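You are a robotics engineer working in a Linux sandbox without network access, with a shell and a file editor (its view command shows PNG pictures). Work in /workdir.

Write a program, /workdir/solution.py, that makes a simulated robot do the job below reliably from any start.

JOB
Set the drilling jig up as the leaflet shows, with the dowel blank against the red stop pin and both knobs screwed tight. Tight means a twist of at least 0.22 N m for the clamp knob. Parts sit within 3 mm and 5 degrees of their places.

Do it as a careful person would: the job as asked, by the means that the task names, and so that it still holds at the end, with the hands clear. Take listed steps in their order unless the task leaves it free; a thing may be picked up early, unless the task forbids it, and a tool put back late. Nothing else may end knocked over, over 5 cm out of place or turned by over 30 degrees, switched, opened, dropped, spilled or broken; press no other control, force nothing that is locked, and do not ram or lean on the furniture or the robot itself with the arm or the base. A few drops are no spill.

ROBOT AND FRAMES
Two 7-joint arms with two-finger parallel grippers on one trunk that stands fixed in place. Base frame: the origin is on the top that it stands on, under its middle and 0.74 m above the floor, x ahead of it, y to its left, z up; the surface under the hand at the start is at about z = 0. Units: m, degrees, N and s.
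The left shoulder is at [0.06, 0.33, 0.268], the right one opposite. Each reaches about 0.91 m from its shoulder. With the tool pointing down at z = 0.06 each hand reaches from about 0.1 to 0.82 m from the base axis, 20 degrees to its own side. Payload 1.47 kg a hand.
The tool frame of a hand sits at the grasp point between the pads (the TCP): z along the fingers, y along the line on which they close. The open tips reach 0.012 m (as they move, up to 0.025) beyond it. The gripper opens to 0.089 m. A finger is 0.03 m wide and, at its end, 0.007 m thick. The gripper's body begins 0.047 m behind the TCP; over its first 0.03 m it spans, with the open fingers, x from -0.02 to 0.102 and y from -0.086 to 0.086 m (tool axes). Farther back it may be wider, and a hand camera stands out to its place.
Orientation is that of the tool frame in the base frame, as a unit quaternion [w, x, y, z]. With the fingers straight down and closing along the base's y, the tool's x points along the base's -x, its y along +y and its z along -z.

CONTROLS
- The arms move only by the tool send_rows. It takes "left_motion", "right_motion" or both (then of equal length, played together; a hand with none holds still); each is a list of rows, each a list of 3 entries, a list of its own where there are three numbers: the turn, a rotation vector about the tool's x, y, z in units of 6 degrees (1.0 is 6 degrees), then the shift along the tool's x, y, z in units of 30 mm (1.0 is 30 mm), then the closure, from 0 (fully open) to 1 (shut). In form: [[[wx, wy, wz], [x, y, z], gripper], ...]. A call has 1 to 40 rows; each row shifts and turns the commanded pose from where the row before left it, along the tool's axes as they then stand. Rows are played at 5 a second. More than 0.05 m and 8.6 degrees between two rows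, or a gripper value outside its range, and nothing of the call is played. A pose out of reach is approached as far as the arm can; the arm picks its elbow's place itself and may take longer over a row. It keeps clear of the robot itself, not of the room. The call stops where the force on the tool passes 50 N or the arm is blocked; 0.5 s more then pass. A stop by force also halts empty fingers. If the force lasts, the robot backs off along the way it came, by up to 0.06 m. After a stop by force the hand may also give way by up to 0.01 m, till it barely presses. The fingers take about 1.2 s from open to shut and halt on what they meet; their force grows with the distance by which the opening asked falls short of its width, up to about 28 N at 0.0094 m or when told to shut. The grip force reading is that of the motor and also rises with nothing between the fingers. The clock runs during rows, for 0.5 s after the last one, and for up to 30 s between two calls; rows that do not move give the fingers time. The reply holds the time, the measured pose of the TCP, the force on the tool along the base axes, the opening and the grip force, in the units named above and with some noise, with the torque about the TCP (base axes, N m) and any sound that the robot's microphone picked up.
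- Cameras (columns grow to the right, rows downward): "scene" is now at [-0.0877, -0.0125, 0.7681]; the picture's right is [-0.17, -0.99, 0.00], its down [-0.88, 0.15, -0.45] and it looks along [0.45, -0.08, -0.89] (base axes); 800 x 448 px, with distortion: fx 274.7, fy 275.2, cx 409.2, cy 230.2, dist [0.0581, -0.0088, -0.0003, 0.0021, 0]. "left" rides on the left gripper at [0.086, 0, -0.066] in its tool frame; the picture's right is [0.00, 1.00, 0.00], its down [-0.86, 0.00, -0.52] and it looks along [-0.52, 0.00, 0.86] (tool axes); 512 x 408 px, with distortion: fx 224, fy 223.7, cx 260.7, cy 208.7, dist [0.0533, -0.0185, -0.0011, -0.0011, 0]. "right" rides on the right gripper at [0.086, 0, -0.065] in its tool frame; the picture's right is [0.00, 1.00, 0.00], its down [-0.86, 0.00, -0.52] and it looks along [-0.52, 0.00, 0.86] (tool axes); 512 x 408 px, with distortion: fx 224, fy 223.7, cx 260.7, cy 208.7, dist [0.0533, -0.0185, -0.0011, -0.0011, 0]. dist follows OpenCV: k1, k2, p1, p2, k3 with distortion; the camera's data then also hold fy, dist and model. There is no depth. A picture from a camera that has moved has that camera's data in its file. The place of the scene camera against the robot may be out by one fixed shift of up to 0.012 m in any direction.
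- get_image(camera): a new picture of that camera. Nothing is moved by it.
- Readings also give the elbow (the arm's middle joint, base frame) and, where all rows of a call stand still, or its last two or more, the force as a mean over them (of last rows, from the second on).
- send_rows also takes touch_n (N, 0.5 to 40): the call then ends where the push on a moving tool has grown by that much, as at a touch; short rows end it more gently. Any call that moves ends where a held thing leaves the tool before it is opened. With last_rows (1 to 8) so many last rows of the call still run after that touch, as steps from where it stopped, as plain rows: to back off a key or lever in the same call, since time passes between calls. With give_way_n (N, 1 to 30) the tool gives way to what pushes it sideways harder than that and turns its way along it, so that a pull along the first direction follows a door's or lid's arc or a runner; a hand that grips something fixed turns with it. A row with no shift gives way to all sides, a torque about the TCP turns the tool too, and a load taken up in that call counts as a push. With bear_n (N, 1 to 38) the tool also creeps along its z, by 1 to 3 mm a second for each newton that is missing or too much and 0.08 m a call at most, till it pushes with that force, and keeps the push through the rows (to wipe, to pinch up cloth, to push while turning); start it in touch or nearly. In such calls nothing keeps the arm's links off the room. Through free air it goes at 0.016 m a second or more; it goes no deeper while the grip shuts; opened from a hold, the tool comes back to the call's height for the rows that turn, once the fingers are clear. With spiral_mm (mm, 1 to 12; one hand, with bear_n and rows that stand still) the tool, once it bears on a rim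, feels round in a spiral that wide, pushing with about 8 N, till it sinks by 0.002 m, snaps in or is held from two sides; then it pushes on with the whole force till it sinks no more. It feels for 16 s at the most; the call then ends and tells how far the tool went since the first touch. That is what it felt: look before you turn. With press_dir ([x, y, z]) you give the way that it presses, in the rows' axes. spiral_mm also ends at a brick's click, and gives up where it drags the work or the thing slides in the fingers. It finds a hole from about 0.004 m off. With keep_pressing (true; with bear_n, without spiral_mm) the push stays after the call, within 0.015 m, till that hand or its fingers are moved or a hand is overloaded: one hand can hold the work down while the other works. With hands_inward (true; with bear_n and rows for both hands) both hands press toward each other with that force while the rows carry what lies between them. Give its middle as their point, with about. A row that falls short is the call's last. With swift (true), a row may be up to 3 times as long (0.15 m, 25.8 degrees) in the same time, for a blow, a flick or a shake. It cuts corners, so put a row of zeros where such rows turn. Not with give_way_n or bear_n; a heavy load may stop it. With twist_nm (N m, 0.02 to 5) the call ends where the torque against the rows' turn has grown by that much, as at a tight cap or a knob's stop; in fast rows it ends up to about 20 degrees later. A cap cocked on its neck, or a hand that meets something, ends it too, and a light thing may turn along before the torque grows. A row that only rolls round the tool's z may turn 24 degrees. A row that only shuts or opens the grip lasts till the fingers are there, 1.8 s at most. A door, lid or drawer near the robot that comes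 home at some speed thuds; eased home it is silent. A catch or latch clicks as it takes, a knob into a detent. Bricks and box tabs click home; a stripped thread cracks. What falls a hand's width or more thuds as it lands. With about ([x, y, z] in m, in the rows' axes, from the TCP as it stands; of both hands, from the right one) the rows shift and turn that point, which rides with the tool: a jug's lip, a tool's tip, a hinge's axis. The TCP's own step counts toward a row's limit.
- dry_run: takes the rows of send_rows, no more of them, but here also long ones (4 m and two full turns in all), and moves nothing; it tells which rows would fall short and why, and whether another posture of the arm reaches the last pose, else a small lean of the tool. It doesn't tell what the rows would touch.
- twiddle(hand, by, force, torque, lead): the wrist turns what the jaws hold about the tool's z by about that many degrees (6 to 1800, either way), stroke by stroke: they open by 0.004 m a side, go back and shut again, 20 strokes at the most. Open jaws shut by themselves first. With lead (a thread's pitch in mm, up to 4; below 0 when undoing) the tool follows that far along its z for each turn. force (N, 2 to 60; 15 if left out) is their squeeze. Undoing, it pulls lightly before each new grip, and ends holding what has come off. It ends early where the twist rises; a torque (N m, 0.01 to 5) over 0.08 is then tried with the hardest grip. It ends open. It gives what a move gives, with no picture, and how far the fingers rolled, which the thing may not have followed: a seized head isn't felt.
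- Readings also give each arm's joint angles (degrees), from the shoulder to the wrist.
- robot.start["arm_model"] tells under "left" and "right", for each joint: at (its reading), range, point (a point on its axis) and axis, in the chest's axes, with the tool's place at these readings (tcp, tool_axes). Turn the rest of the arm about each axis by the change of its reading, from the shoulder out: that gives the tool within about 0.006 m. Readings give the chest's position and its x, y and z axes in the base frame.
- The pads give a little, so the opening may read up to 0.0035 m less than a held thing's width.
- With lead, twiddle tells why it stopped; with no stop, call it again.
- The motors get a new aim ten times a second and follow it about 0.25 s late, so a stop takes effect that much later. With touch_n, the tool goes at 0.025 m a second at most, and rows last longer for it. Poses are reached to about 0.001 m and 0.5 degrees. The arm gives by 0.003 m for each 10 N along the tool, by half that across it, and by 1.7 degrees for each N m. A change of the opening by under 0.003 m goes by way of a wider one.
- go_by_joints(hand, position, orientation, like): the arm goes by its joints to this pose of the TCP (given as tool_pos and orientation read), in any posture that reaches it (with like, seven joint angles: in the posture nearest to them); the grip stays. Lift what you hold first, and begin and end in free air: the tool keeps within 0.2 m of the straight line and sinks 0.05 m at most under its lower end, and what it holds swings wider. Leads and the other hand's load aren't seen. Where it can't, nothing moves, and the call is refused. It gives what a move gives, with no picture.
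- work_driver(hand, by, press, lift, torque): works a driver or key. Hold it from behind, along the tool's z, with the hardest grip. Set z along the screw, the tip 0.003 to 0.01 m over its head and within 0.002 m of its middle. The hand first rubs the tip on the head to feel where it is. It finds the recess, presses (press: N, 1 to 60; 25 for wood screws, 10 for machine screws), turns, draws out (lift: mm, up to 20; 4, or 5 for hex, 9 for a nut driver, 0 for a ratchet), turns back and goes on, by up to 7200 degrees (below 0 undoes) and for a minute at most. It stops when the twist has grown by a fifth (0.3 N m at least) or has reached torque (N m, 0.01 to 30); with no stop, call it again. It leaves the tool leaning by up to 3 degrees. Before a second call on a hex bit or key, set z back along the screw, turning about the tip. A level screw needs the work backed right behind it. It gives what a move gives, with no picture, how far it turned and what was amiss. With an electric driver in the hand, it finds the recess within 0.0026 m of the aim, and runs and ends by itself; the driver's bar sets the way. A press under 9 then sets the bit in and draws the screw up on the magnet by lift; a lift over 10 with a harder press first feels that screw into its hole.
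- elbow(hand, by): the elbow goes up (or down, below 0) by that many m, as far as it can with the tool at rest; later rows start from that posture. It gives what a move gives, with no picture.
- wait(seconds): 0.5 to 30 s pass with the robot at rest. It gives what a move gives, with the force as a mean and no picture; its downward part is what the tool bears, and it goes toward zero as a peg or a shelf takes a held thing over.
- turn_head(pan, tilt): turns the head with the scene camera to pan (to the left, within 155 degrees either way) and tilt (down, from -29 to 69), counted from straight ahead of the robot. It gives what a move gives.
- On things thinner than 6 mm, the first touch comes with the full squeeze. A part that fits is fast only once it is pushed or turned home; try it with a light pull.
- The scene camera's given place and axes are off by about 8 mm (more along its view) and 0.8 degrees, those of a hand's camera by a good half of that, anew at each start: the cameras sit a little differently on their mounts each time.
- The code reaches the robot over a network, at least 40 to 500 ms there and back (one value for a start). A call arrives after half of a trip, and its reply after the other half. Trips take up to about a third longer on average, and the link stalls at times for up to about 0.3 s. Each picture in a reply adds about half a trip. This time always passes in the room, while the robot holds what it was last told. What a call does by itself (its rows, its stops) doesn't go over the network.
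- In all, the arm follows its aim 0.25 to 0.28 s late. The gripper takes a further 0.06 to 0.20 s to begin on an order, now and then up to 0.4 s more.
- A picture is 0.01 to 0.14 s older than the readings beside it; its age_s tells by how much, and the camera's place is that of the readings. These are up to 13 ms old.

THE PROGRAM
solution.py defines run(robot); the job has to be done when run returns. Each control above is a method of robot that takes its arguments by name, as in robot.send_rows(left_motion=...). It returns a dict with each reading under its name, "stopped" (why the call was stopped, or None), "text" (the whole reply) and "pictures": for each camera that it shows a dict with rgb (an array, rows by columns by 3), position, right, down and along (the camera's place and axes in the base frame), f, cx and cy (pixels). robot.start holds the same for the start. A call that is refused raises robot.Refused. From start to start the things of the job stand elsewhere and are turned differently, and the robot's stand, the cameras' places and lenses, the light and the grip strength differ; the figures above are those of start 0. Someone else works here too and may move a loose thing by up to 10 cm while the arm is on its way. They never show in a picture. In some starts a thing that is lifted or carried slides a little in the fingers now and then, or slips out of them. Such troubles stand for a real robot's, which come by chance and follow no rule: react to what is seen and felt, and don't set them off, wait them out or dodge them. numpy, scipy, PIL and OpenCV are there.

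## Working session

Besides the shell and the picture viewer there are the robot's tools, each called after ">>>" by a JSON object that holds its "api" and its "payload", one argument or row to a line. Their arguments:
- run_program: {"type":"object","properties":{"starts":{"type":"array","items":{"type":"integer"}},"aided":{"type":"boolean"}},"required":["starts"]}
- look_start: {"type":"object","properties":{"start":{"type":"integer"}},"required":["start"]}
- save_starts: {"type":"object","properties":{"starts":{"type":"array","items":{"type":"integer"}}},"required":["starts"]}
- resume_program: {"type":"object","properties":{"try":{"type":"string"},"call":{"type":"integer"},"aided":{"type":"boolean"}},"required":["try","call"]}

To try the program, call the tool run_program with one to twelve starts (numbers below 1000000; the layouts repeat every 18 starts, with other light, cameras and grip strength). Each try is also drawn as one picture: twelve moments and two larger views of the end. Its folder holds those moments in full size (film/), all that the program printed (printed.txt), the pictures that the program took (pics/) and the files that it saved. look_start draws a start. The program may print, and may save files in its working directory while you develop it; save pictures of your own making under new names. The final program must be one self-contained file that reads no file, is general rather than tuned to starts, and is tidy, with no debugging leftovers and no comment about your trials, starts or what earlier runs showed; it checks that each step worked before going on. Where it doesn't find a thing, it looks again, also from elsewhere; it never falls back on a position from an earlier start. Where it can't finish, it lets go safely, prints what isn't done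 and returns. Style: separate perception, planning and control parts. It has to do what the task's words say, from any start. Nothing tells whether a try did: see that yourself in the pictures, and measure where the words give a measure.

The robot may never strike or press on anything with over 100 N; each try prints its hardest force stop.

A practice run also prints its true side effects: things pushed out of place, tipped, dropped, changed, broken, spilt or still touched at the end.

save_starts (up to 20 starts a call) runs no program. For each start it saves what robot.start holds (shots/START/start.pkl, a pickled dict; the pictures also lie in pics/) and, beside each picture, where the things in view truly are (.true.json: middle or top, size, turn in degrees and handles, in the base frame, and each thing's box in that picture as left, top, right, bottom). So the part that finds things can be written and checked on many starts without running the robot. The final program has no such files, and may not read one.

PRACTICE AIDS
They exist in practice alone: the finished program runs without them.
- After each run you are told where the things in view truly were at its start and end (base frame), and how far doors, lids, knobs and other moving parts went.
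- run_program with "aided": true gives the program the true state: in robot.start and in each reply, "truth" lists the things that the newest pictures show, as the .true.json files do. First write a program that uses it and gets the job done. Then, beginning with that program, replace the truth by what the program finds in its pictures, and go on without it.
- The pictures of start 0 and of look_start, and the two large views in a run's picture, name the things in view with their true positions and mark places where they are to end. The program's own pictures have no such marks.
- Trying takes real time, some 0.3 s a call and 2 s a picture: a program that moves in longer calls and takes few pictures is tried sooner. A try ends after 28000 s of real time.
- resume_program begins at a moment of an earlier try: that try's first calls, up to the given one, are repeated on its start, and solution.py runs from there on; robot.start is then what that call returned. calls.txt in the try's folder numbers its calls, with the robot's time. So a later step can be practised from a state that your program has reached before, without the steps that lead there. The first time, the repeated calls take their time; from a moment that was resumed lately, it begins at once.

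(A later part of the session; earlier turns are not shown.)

View /workdir/tmp/scenes0.png

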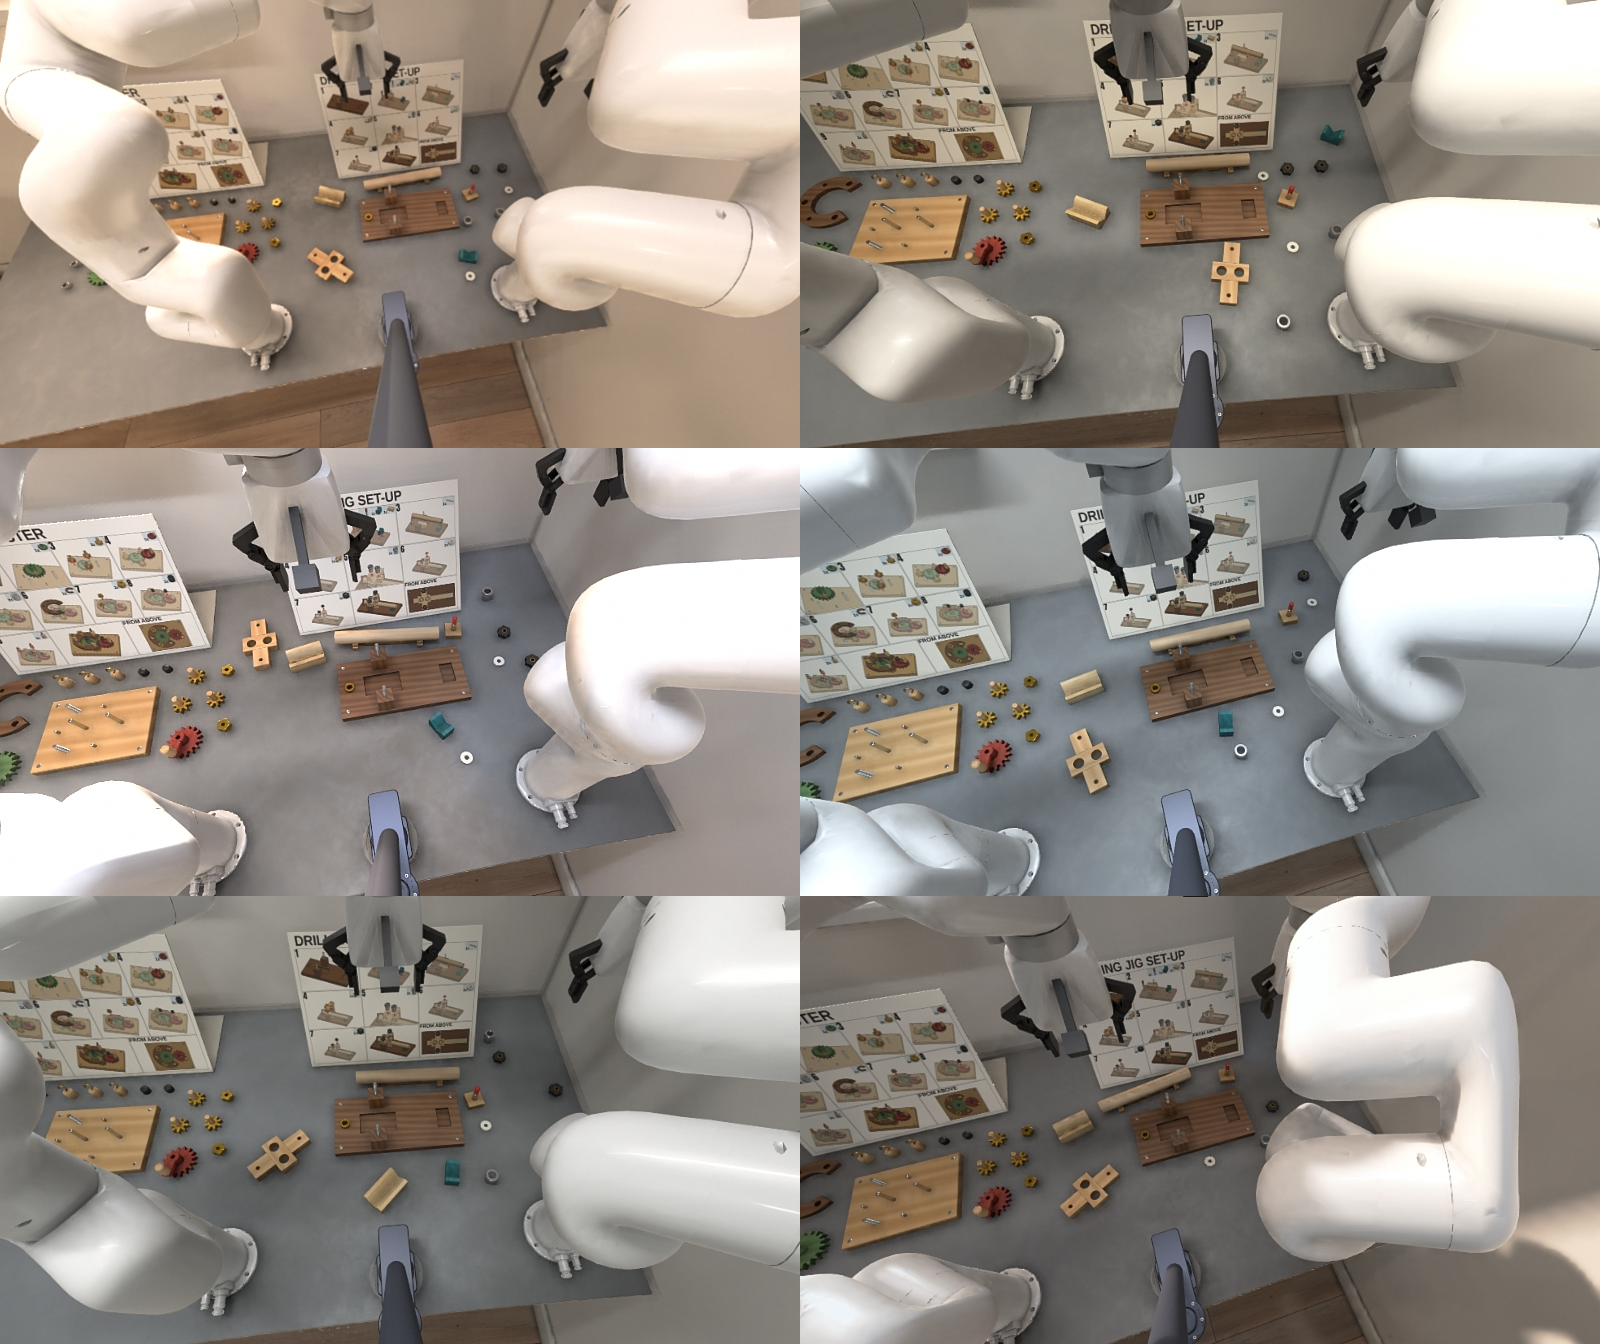

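View /workdir/tmp/scenes1.png

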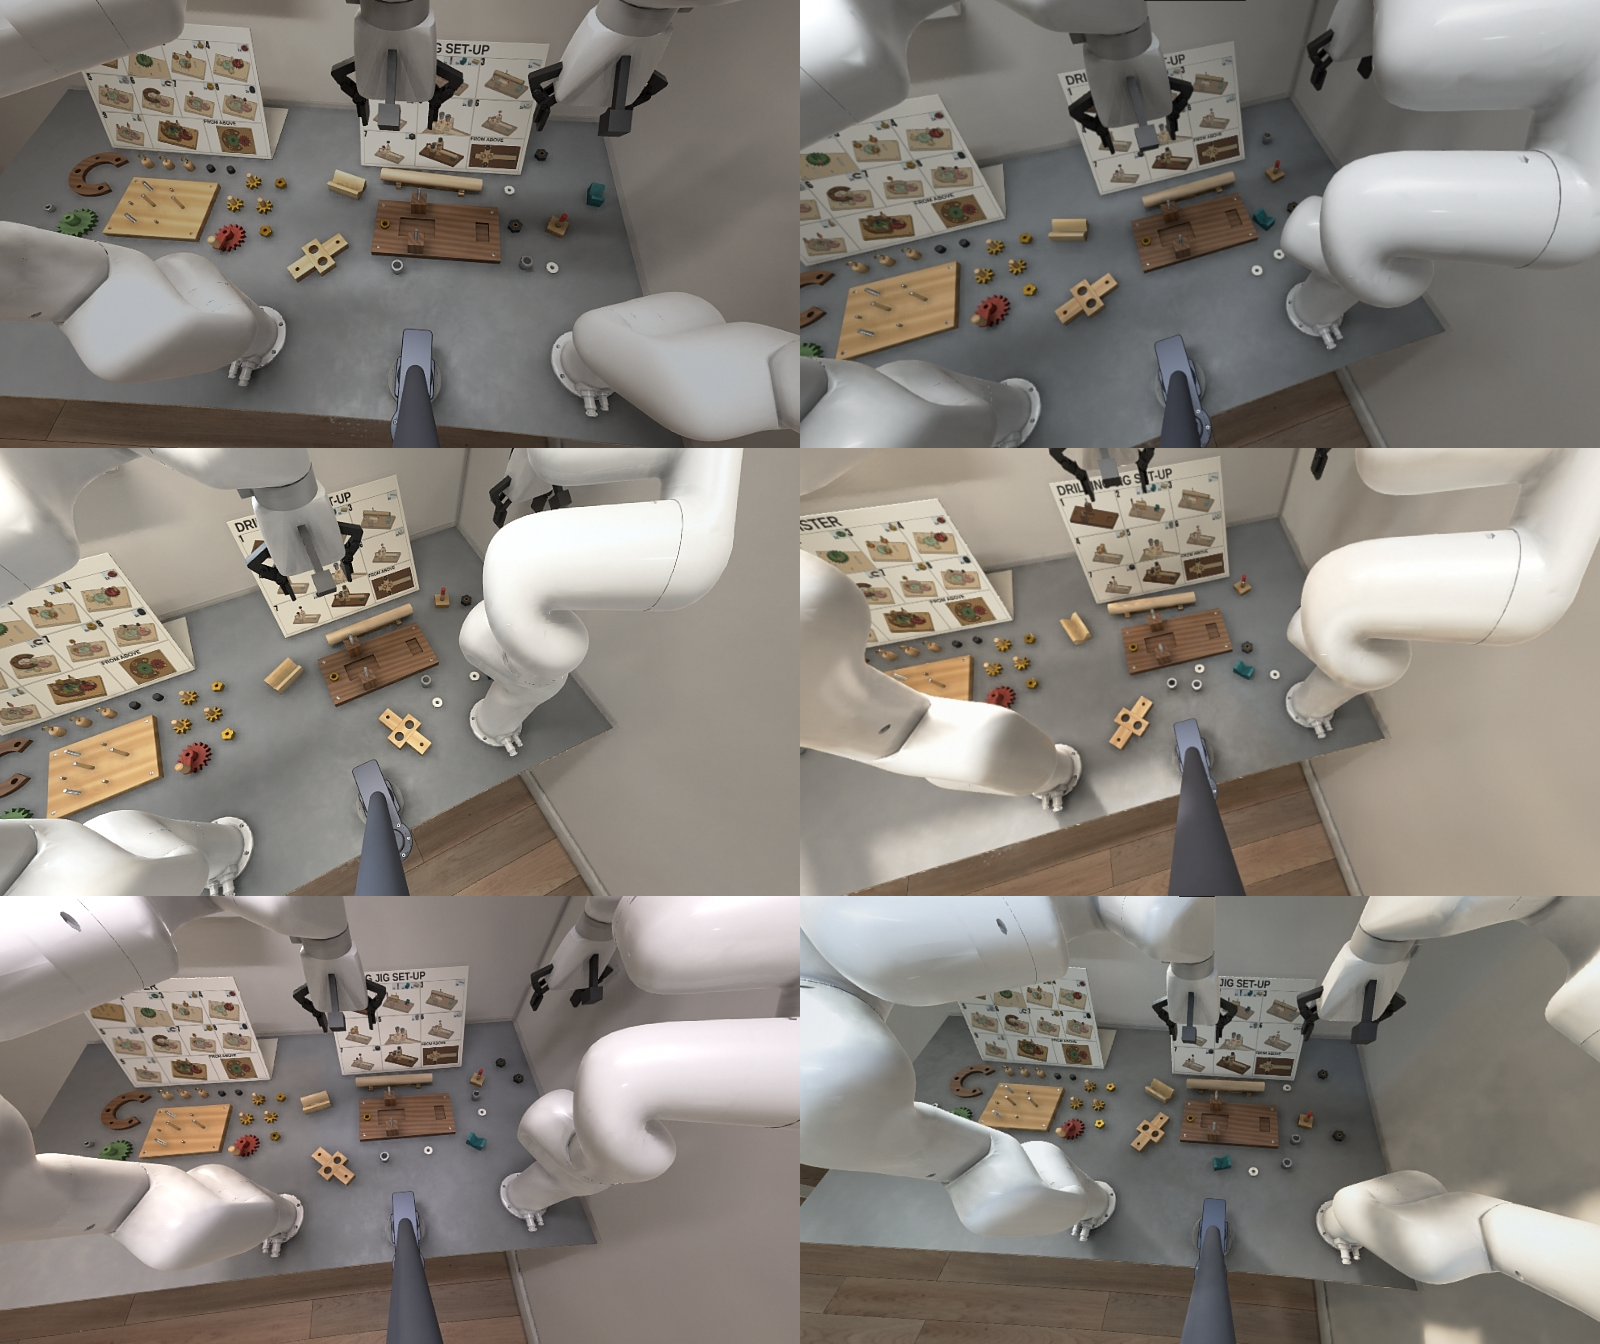

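View /workdir/tmp/scenes2.png

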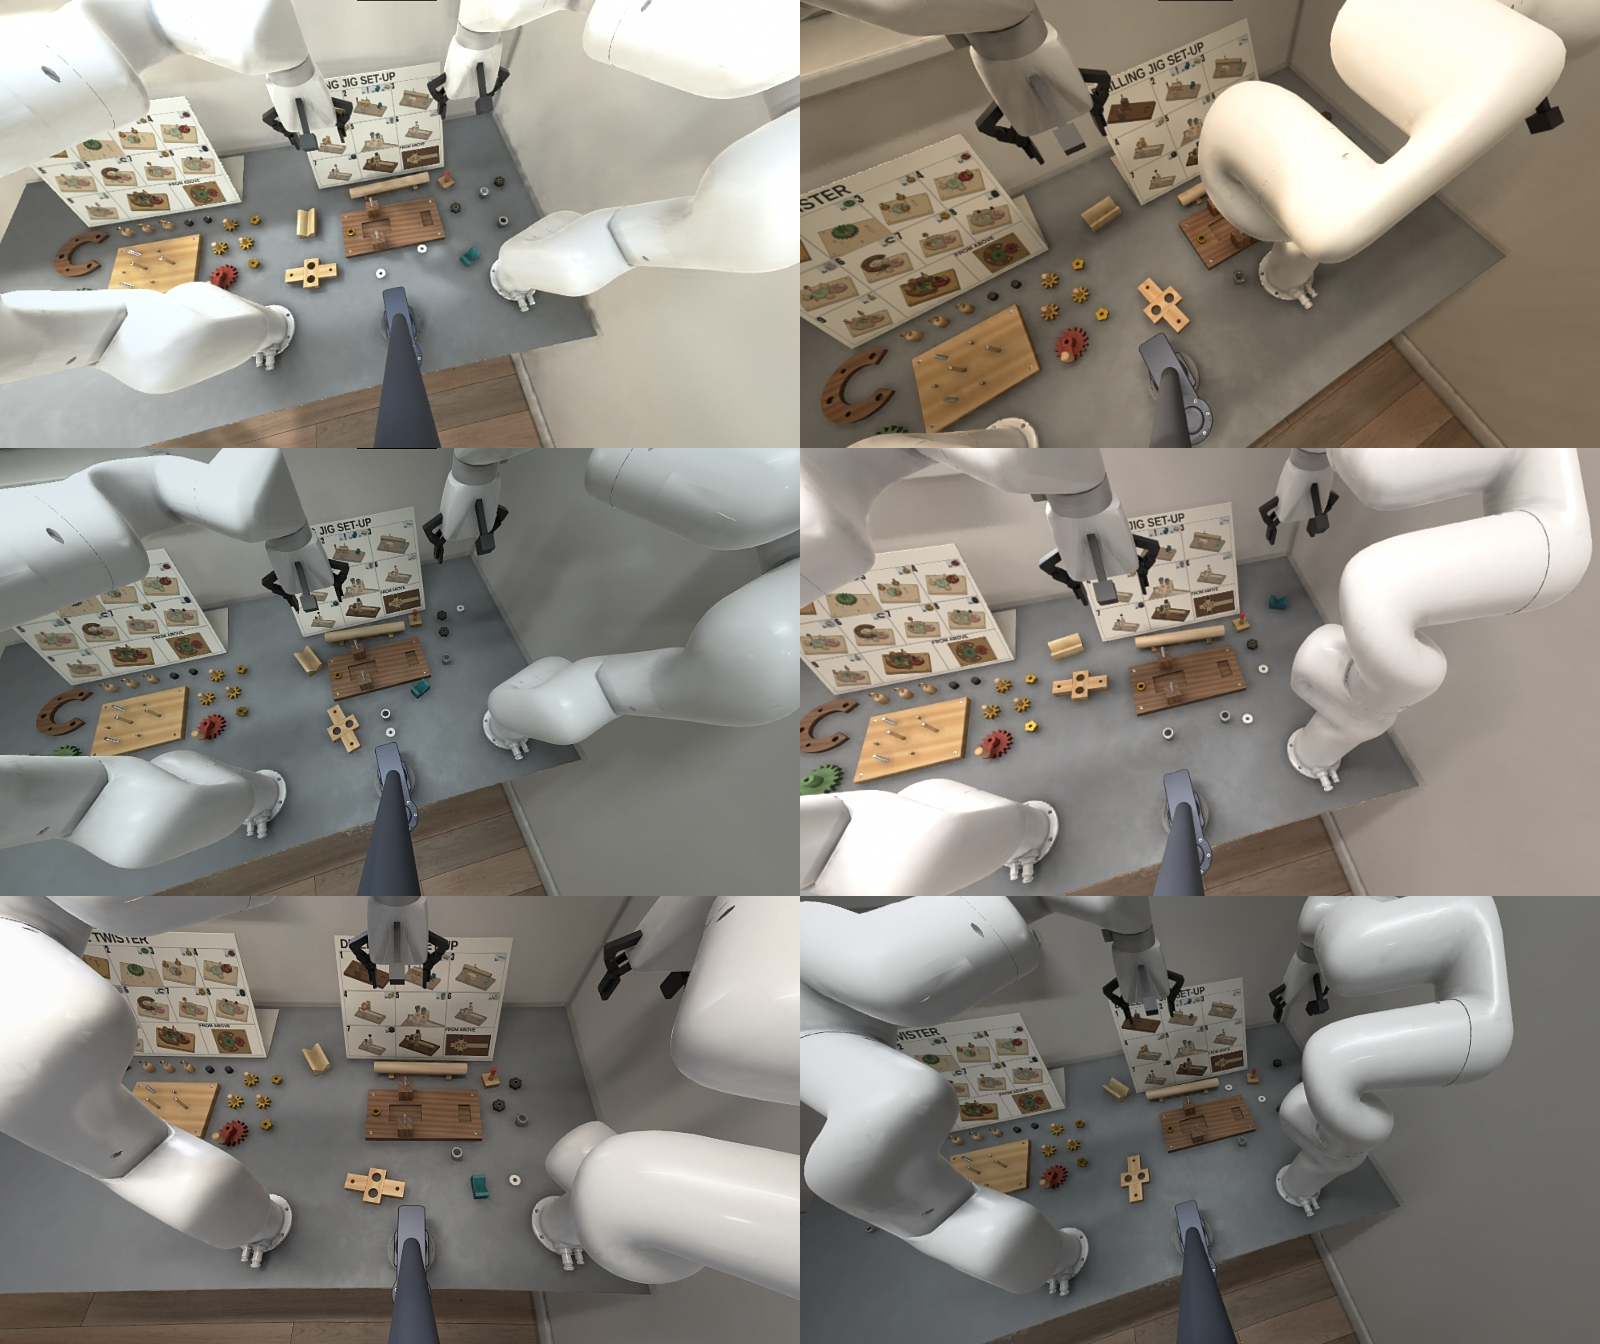

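```bash
cd /workdir; mkdir -p dev; cat > dev/lib0.py <<'EOF'
import numpy as np, cv2, pickle, time
from scipy.spatial.transform import Rotation as Rot

def quat_R(q): return Rot.from_quat([q[1],q[2],q[3],q[0]]).as_matrix()
def R_quat(R):
    q=Rot.from_matrix(R).as_quat(); return [float(q[3]),float(q[0]),float(q[1]),float(q[2])]
DOWN=np.diag([-1.,1.,-1.])
def down(yaw=0,pitch=0):
    return Rot.from_euler('z',yaw,degrees=True).as_matrix()@Rot.from_euler('y',-pitch,degrees=True).as_matrix()@DOWN

class Arm:
    def __init__(s,robot,hand,state):
        s.robot=robot; s.hand=hand; s.st=state; s.grip=0.0
    @property
    def p(s): return np.array(s.st['r'][s.hand+'_tool_pos'])
    @property
    def R(s): return quat_R(s.st['r'][s.hand+'_orientation'])
    def rows(s,p,R,step=0.04,ang=8,grip=None,p0=None,R0=None):
        p0=s.p if p0 is None else p0; R0=s.R if R0 is None else R0
        g=s.grip if grip is None else grip
        rv=Rot.from_matrix(R0.T@R).as_rotvec()
        n=max(1,int(np.ceil(max(np.linalg.norm(p-p0)/step,np.degrees(np.linalg.norm(rv))/ang))))
        out=[];Rc=R0
        for i in range(n):
            out.append([list(np.degrees(rv)/n/6),list(Rc.T@(p-p0)/n/0.03),g])
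            Rc=Rc@Rot.from_rotvec(rv/n).as_matrix()
        return out
    def send(s,rows,**k):
        r=s.robot.send_rows(**{s.hand+'_motion':rows},**k); s.st['r']=r; s.grip=rows[-1][2]; return r
    def move(s,p,R=None,step=0.04,ang=8,grip=None,**k):
        R=s.R if R is None else R
        p=np.array(p,float)
        r=s.send(s.rows(p,R,step,ang,grip),**k)
        print(s.hand,'move',np.round(p,4),'err',np.round((s.p-p)*1000,1),'ang',round(np.degrees(Rot.from_matrix(R.T@s.R).magnitude()),2),'stopped',r['stopped'],'t',r['time_s'],'J',r[s.hand+'_joint angles'],'pics',list(r.get('pictures',{})))
        return r
EOF
cat > dev/e1.py <<'EOF'
def run(robot):
    st={'r':robot.start}
    L=Arm(robot,'left',st); Rr=Arm(robot,'right',st)
    print([a for a in dir(robot) if not a.startswith('_')])
    r=L.move([0.45,-0.083,0.28],down(0,35))
    print(r['text']); print(r.keys())
    r=robot.get_image(camera='left'); print(r['text']); print(r.keys())
    for z,x in [(0.24,0.53),(0.16,0.50)]:
        for y in [0.05,-0.083,-0.21]:
            L.move([x,y,z],down(0,35))
            robot.get_image(camera='left')
    L.move([0.45,-0.083,0.2],down(0,20))
    L.move([0.36,-0.083,0.2],down(0,0))
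    robot.get_image(camera='left')
    L.move([0.30,-0.083,0.15],down(0,-20))
    robot.get_image(camera='left')
    robot.get_image(camera='scene')
EOF
cat dev/lib0.py dev/e1.py > solution.py
```

```text
(no output)
```

>>> {"api": "run_program", "payload": {
  "starts": [0],
  "aided": true
}}

```text
start 0: the program ran to its end; ended at 24 s after 20 calls; force stops 0; side effects: none; picture: runs/002_start0/film.png
truly, at the start (base frame, m): grooved backer middle [0.433, 0.155, 0.015], turned -115.0 degrees; tail cradle middle [0.166, -0.227, 0.015], turned -18.0 degrees; stop pin middle [0.374, -0.29, 0.033], turned -76.0 degrees; dowel blank middle [0.46, -0.082, 0.028], turned -86.0 degrees; guide bridge middle [0.202, 0.164, 0.011], turned 138.0 degrees; drill bushing middle [0.274, -0.253, 0.016], turned -91.0 degrees; thick washer middle [0.373, -0.42, 0.004], turned 119.0 degrees; drill bushing middle [0.287, -0.358, 0.016], turned -66.0 degrees; thick washer middle [0.11, -0.22, 0.004], turned 28.0 degrees; clamp knob middle [0.459, -0.424, 0.009], turned 98.0 degrees; clamp knob middle [0.47, -0.332, 0.009], turned -157.0 degrees; drilling jig leaflet middle [0.606, -0.083, 0.133], turned -90.0 degrees; single dowel rest middle [0.46, -0.082, 0.009], turned -86.0 degrees; pin stand middle [0.374, -0.29, 0.008], turned -76.0 degrees; thumb nut middle [0.44, 0.322, 0.009], turned -90.0 degrees
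truly, at the end (base frame, m): grooved backer middle [0.433, 0.155, 0.015], turned -115.0 degrees; tail cradle middle [0.166, -0.227, 0.015], turned -18.0 degrees; stop pin middle [0.374, -0.29, 0.033], turned -76.0 degrees; dowel blank middle [0.46, -0.082, 0.028], turned -86.0 degrees; guide bridge middle [0.202, 0.164, 0.011], turned 138.0 degrees; drill bushing middle [0.274, -0.253, 0.016], turned -91.0 degrees; thick washer middle [0.373, -0.42, 0.004], turned 119.0 degrees; drill bushing middle [0.287, -0.358, 0.016], turned -66.0 degrees; thick washer middle [0.11, -0.22, 0.004], turned 28.0 degrees; clamp knob middle [0.459, -0.424, 0.009], turned 98.0 degrees; clamp knob middle [0.47, -0.332, 0.009], turned -157.0 degrees; single dowel rest middle [0.46, -0.082, 0.009], turned -86.0 degrees; pin stand middle [0.374, -0.29, 0.008], turned -76.0 degrees; drilling jig leaflet middle [0.606, -0.083, 0.133], turned -90.0 degrees; thumb nut middle [0.3, 0.322, 0.009], turned -90.0 degrees
, 0.0, 0.954, 0.0]
left_wrist_force: [-0.2, -0.6, -0.6]
left_ft_torque: [-0.03, -0.01, 0.0]
left_finger_gap: 0.0888
left_grasp_force: 0.1
left_joint angles: [30.7, 4.2, 25.2, 112.7, -40.7, 49.7, -101.3]
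left_elbow: [0.1061, 0.2753, 0.5567]
right_tool_pos: [0.346, -0.4064, 0.3735]
right_orientation: [0.0, 0.0, 1.0, 0.0]
right_wrist_force: [-0.3, 0.4, -0.4]
right_ft_torque: [-0.03, -0.02, -0.04]
right_finger_gap: 0.0887
right_grasp_force: 0.1
right_joint angles: [-51.6, -38.8, 23.4, 123.2, 14.4, 93.2, 147.8]
right_elbow: [-0.0126, -0.2027, 0.5288]
left joints allow a turn about the tool's z of: [70.0, -270.0]
chest position: [-0.0, 0.0002, 0.2679]
chest axes: [[1.0, 0.0, 0.0], [0.0, 1.0, 0.0], [0.0, 0.0, 1.0]]
head pan, tilt: [-9.8, 63.0]
dict_keys(['stopped', 'text', 'time_s', 'left_tool_pos', 'left_orientation', 'left_wrist_force', 'left_ft_torque', 'left_finger_gap', 'left_grasp_force', 'left_joint angles', 'left_elbow', 'right_tool_pos', 'right_orientation', 'right_wrist_force', 'right_ft_torque', 'right_finger_gap', 'right_grasp_force', 'right_joint angles', 'right_elbow', "left joints allow a turn about the tool's z of", 'chest position', 'chest axes', 'head pan, tilt', 'truth', 'pictures'])
taken
dict_keys(['stopped', 'text', 'taken', 'truth', 'pictures'])
left move [0.53 0.05 0.24] err [-0.8 -1.6  0.3] ang 0.12 stopped None t 3.8 J [19.8, -1.3, 15.2, 127.1, -39.5, 30.4, -114.6] pics []
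left move [ 0.53  -0.083  0.24 ] err [0.9 1.  0.6] ang 0.16 stopped None t 5.9 J [29.1, 16.1, 20.6, 104.7, -46.5, 44.9, -102.5] pics []
left move [ 0.53 -0.21  0.24] err [1.  0.5 0.1] ang 0.18 stopped None t 8.0 J [42.5, 37.5, 21.1, 73.1, -49.7, 60.3, -100.8] pics []
left move [0.5  0.05 0.16] err [-1.5 -0.7 -2.1] ang 0.38 stopped None t 10.8 J [21.0, 3.3, 14.0, 134.4, -59.9, 23.2, -92.8] pics []
left move [ 0.5   -0.083  0.16 ] err [0.4 1.  0.6] ang 0.14 stopped None t 13.7 J [30.6, 19.2, 20.0, 112.7, -57.4, 38.7, -88.6] pics []
left move [ 0.5  -0.21  0.16] err [0.3 0.5 0. ] ang 0.14 stopped None t 16.9 J [42.5, 38.6, 21.3, 83.8, -56.3, 53.3, -89.7] pics []
left move [ 0.45  -0.083  0.2  ] err [-0.4 -1.6  0.8] ang 0.46 stopped None t 19.1 J [22.8, 13.8, 30.9, 110.7, -31.0, 48.4, -108.9] pics []
left move [ 0.36  -0.083  0.2  ] err [ 0.6  0.7 -0.2] ang 0.32 stopped None t 20.7 J [19.2, 11.4, 37.0, 110.2, -7.7, 60.9, -120.8] pics []
left move [ 0.3   -0.083  0.15 ] err [-0.5 -0.7 -0.7] ang 0.33 stopped None t 22.6 J [17.3, 19.5, 39.3, 110.4, 4.7, 65.9, -125.9] pics []
```

```bash
cd /workdir; ls -R runs/002_start0 | head -80; cat runs/002_start0/calls.txt; head -5 runs/002_start0/printed.txt; python3 -c "
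import cv2,glob,numpy as np
fs=sorted(glob.glob('runs/002_start0/pics/*left.png'));print(fs)
ims=[cv2.rotate(cv2.imread(f),cv2.ROTATE_180) for f in fs]
cv2.imwrite('tmp/a.png',np.vstack([np.hstack(ims[i:i+3]) for i in (1,4)]))
"
```

```text
runs/002_start0:
calls.txt
film
film.png
pics
printed.txt
solution.py

runs/002_start0/film:
00_0s.png
01_6s.png
02_6s.png
03_11s.png
04_11s.png
05_17s.png
06_17s.png
07_23s.png
08_23s.png
09_23s.png
10_23s.png
11_24s.png

runs/002_start0/pics:
000_left.json
000_left.png
000_right.json
000_right.png
000_scene.json
000_scene.png
002_left.json
002_left.png
004_left.json
004_left.png
007_left.json
007_left.png
009_left.json
009_left.png
011_left.json
011_left.png
014_left.json
014_left.png
017_left.json
017_left.png
020_left.json
020_left.png
023_left.json
023_left.png
024_scene.json
024_scene.png
1 1.7 s send_rows
2 2.1 s get_image
3 3.8 s send_rows
4 4.2 s get_image
5 5.9 s send_rows
6 6.2 s get_image
7 8.0 s send_rows
8 8.3 s get_image
9 10.8 s send_rows
10 11.1 s get_image
11 13.7 s send_rows
12 14.2 s get_image
13 16.9 s send_rows
14 17.2 s get_image
15 19.1 s send_rows
16 20.7 s send_rows
17 21.0 s get_image
18 22.6 s send_rows
19 22.9 s get_image
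20 23.4 s get_image
['Refused', 'start']
left move [ 0.45  -0.083  0.28 ] err [ 0.6  0.7 -0.4] ang 0.2 stopped None t 1.7 J [30.7, 4.2, 25.2, 112.7, -40.7, 49.7, -101.3] pics []
time_s: 1.7
left_tool_pos: [0.4506, -0.0823, 0.2796]
left_orientation: [0.299, 0.0, 0.954, 0.0]
['runs/002_start0/pics/000_left.png', 'runs/002_start0/pics/002_left.png', 'runs/002_start0/pics/004_left.png', 'runs/002_start0/pics/007_left.png', 'runs/002_start0/pics/009_left.png', 'runs/002_start0/pics/011_left.png', 'runs/002_start0/pics/014_left.png', 'runs/002_start0/pics/017_left.png', 'runs/002_start0/pics/020_left.png', 'runs/002_start0/pics/023_left.png']
```

View /workdir/runs/002_start0/film.png

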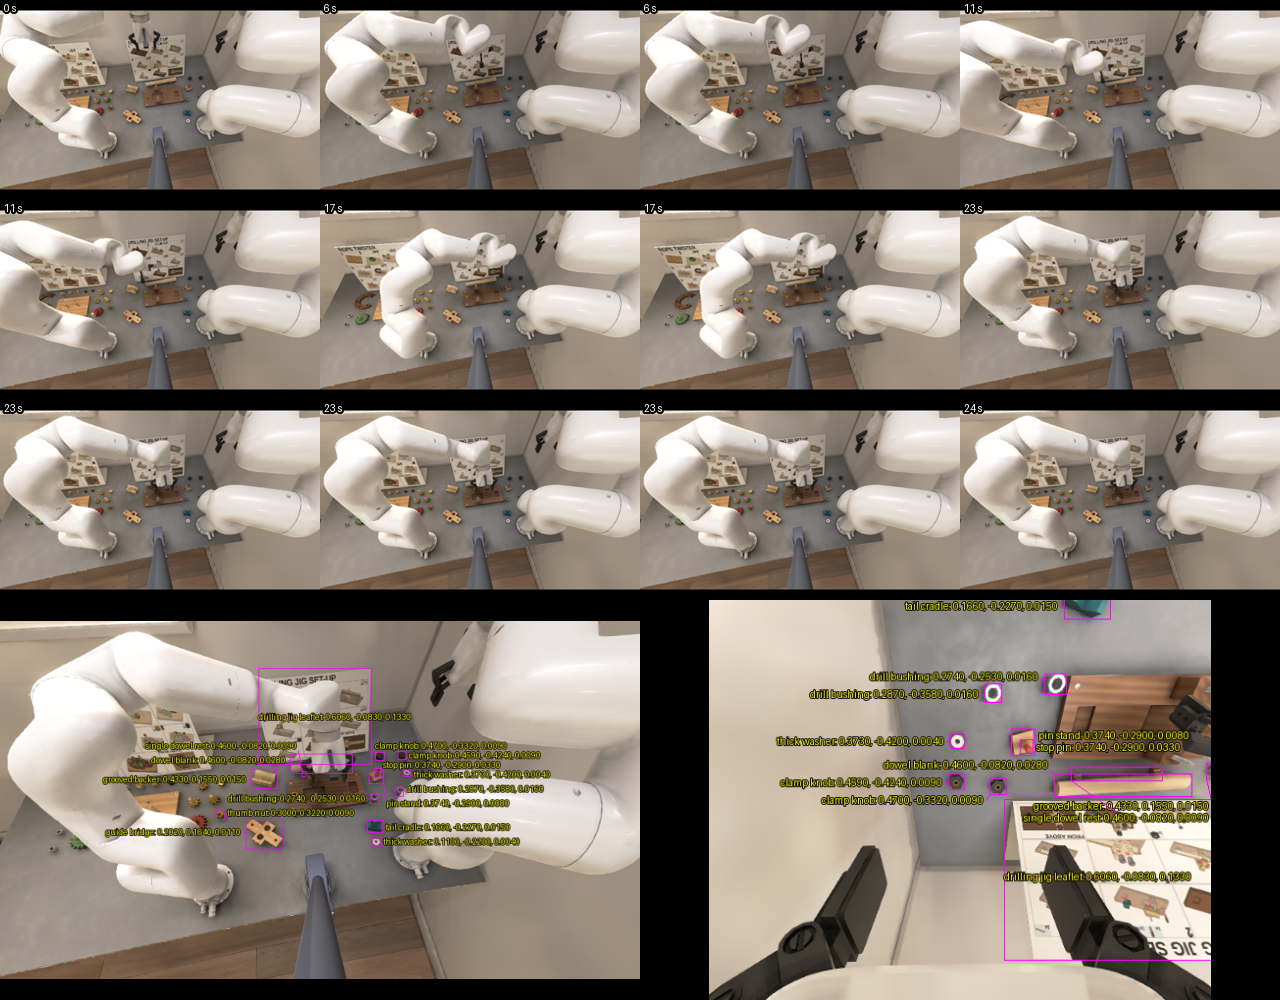

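View /workdir/tmp/a.png

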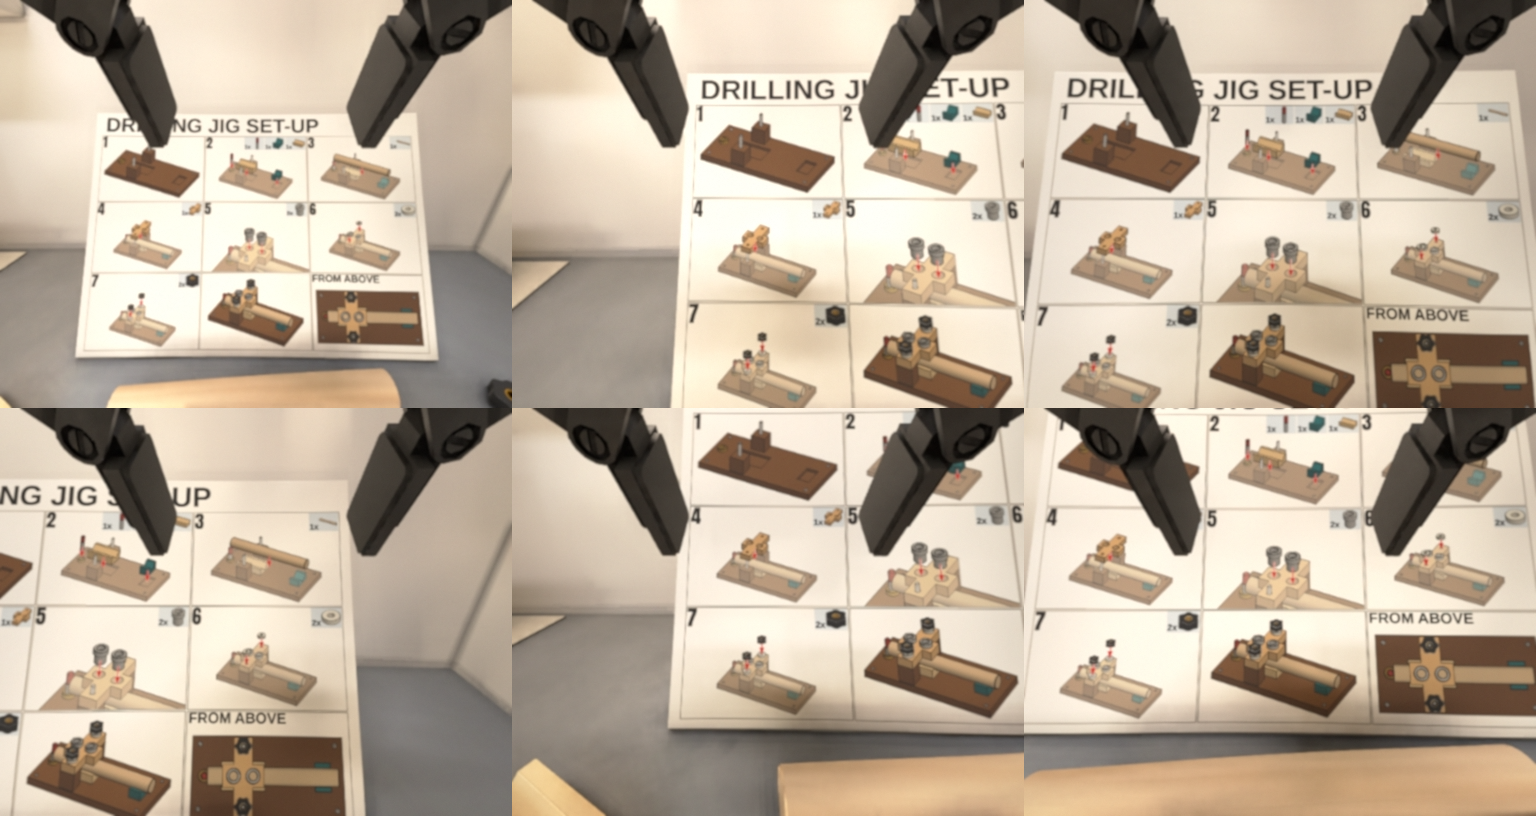

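```bash
cd /workdir; python3 -c "
import cv2,glob,numpy as np
r=lambda n:cv2.rotate(cv2.imread(f'runs/002_start0/pics/{n}_left.png'),cv2.ROTATE_180)
cv2.imwrite('tmp/a.png',cv2.resize(r('014')[0:340],None,fx=3,fy=3,interpolation=cv2.INTER_CUBIC))
cv2.imwrite('tmp/b.png',cv2.resize(np.vstack([np.hstack([r('017'),r('020')]),np.hstack([r('023'),r('000')])]),None,fx=1.5,fy=1.5,interpolation=cv2.INTER_CUBIC))
"
```

```text
(no output)
```

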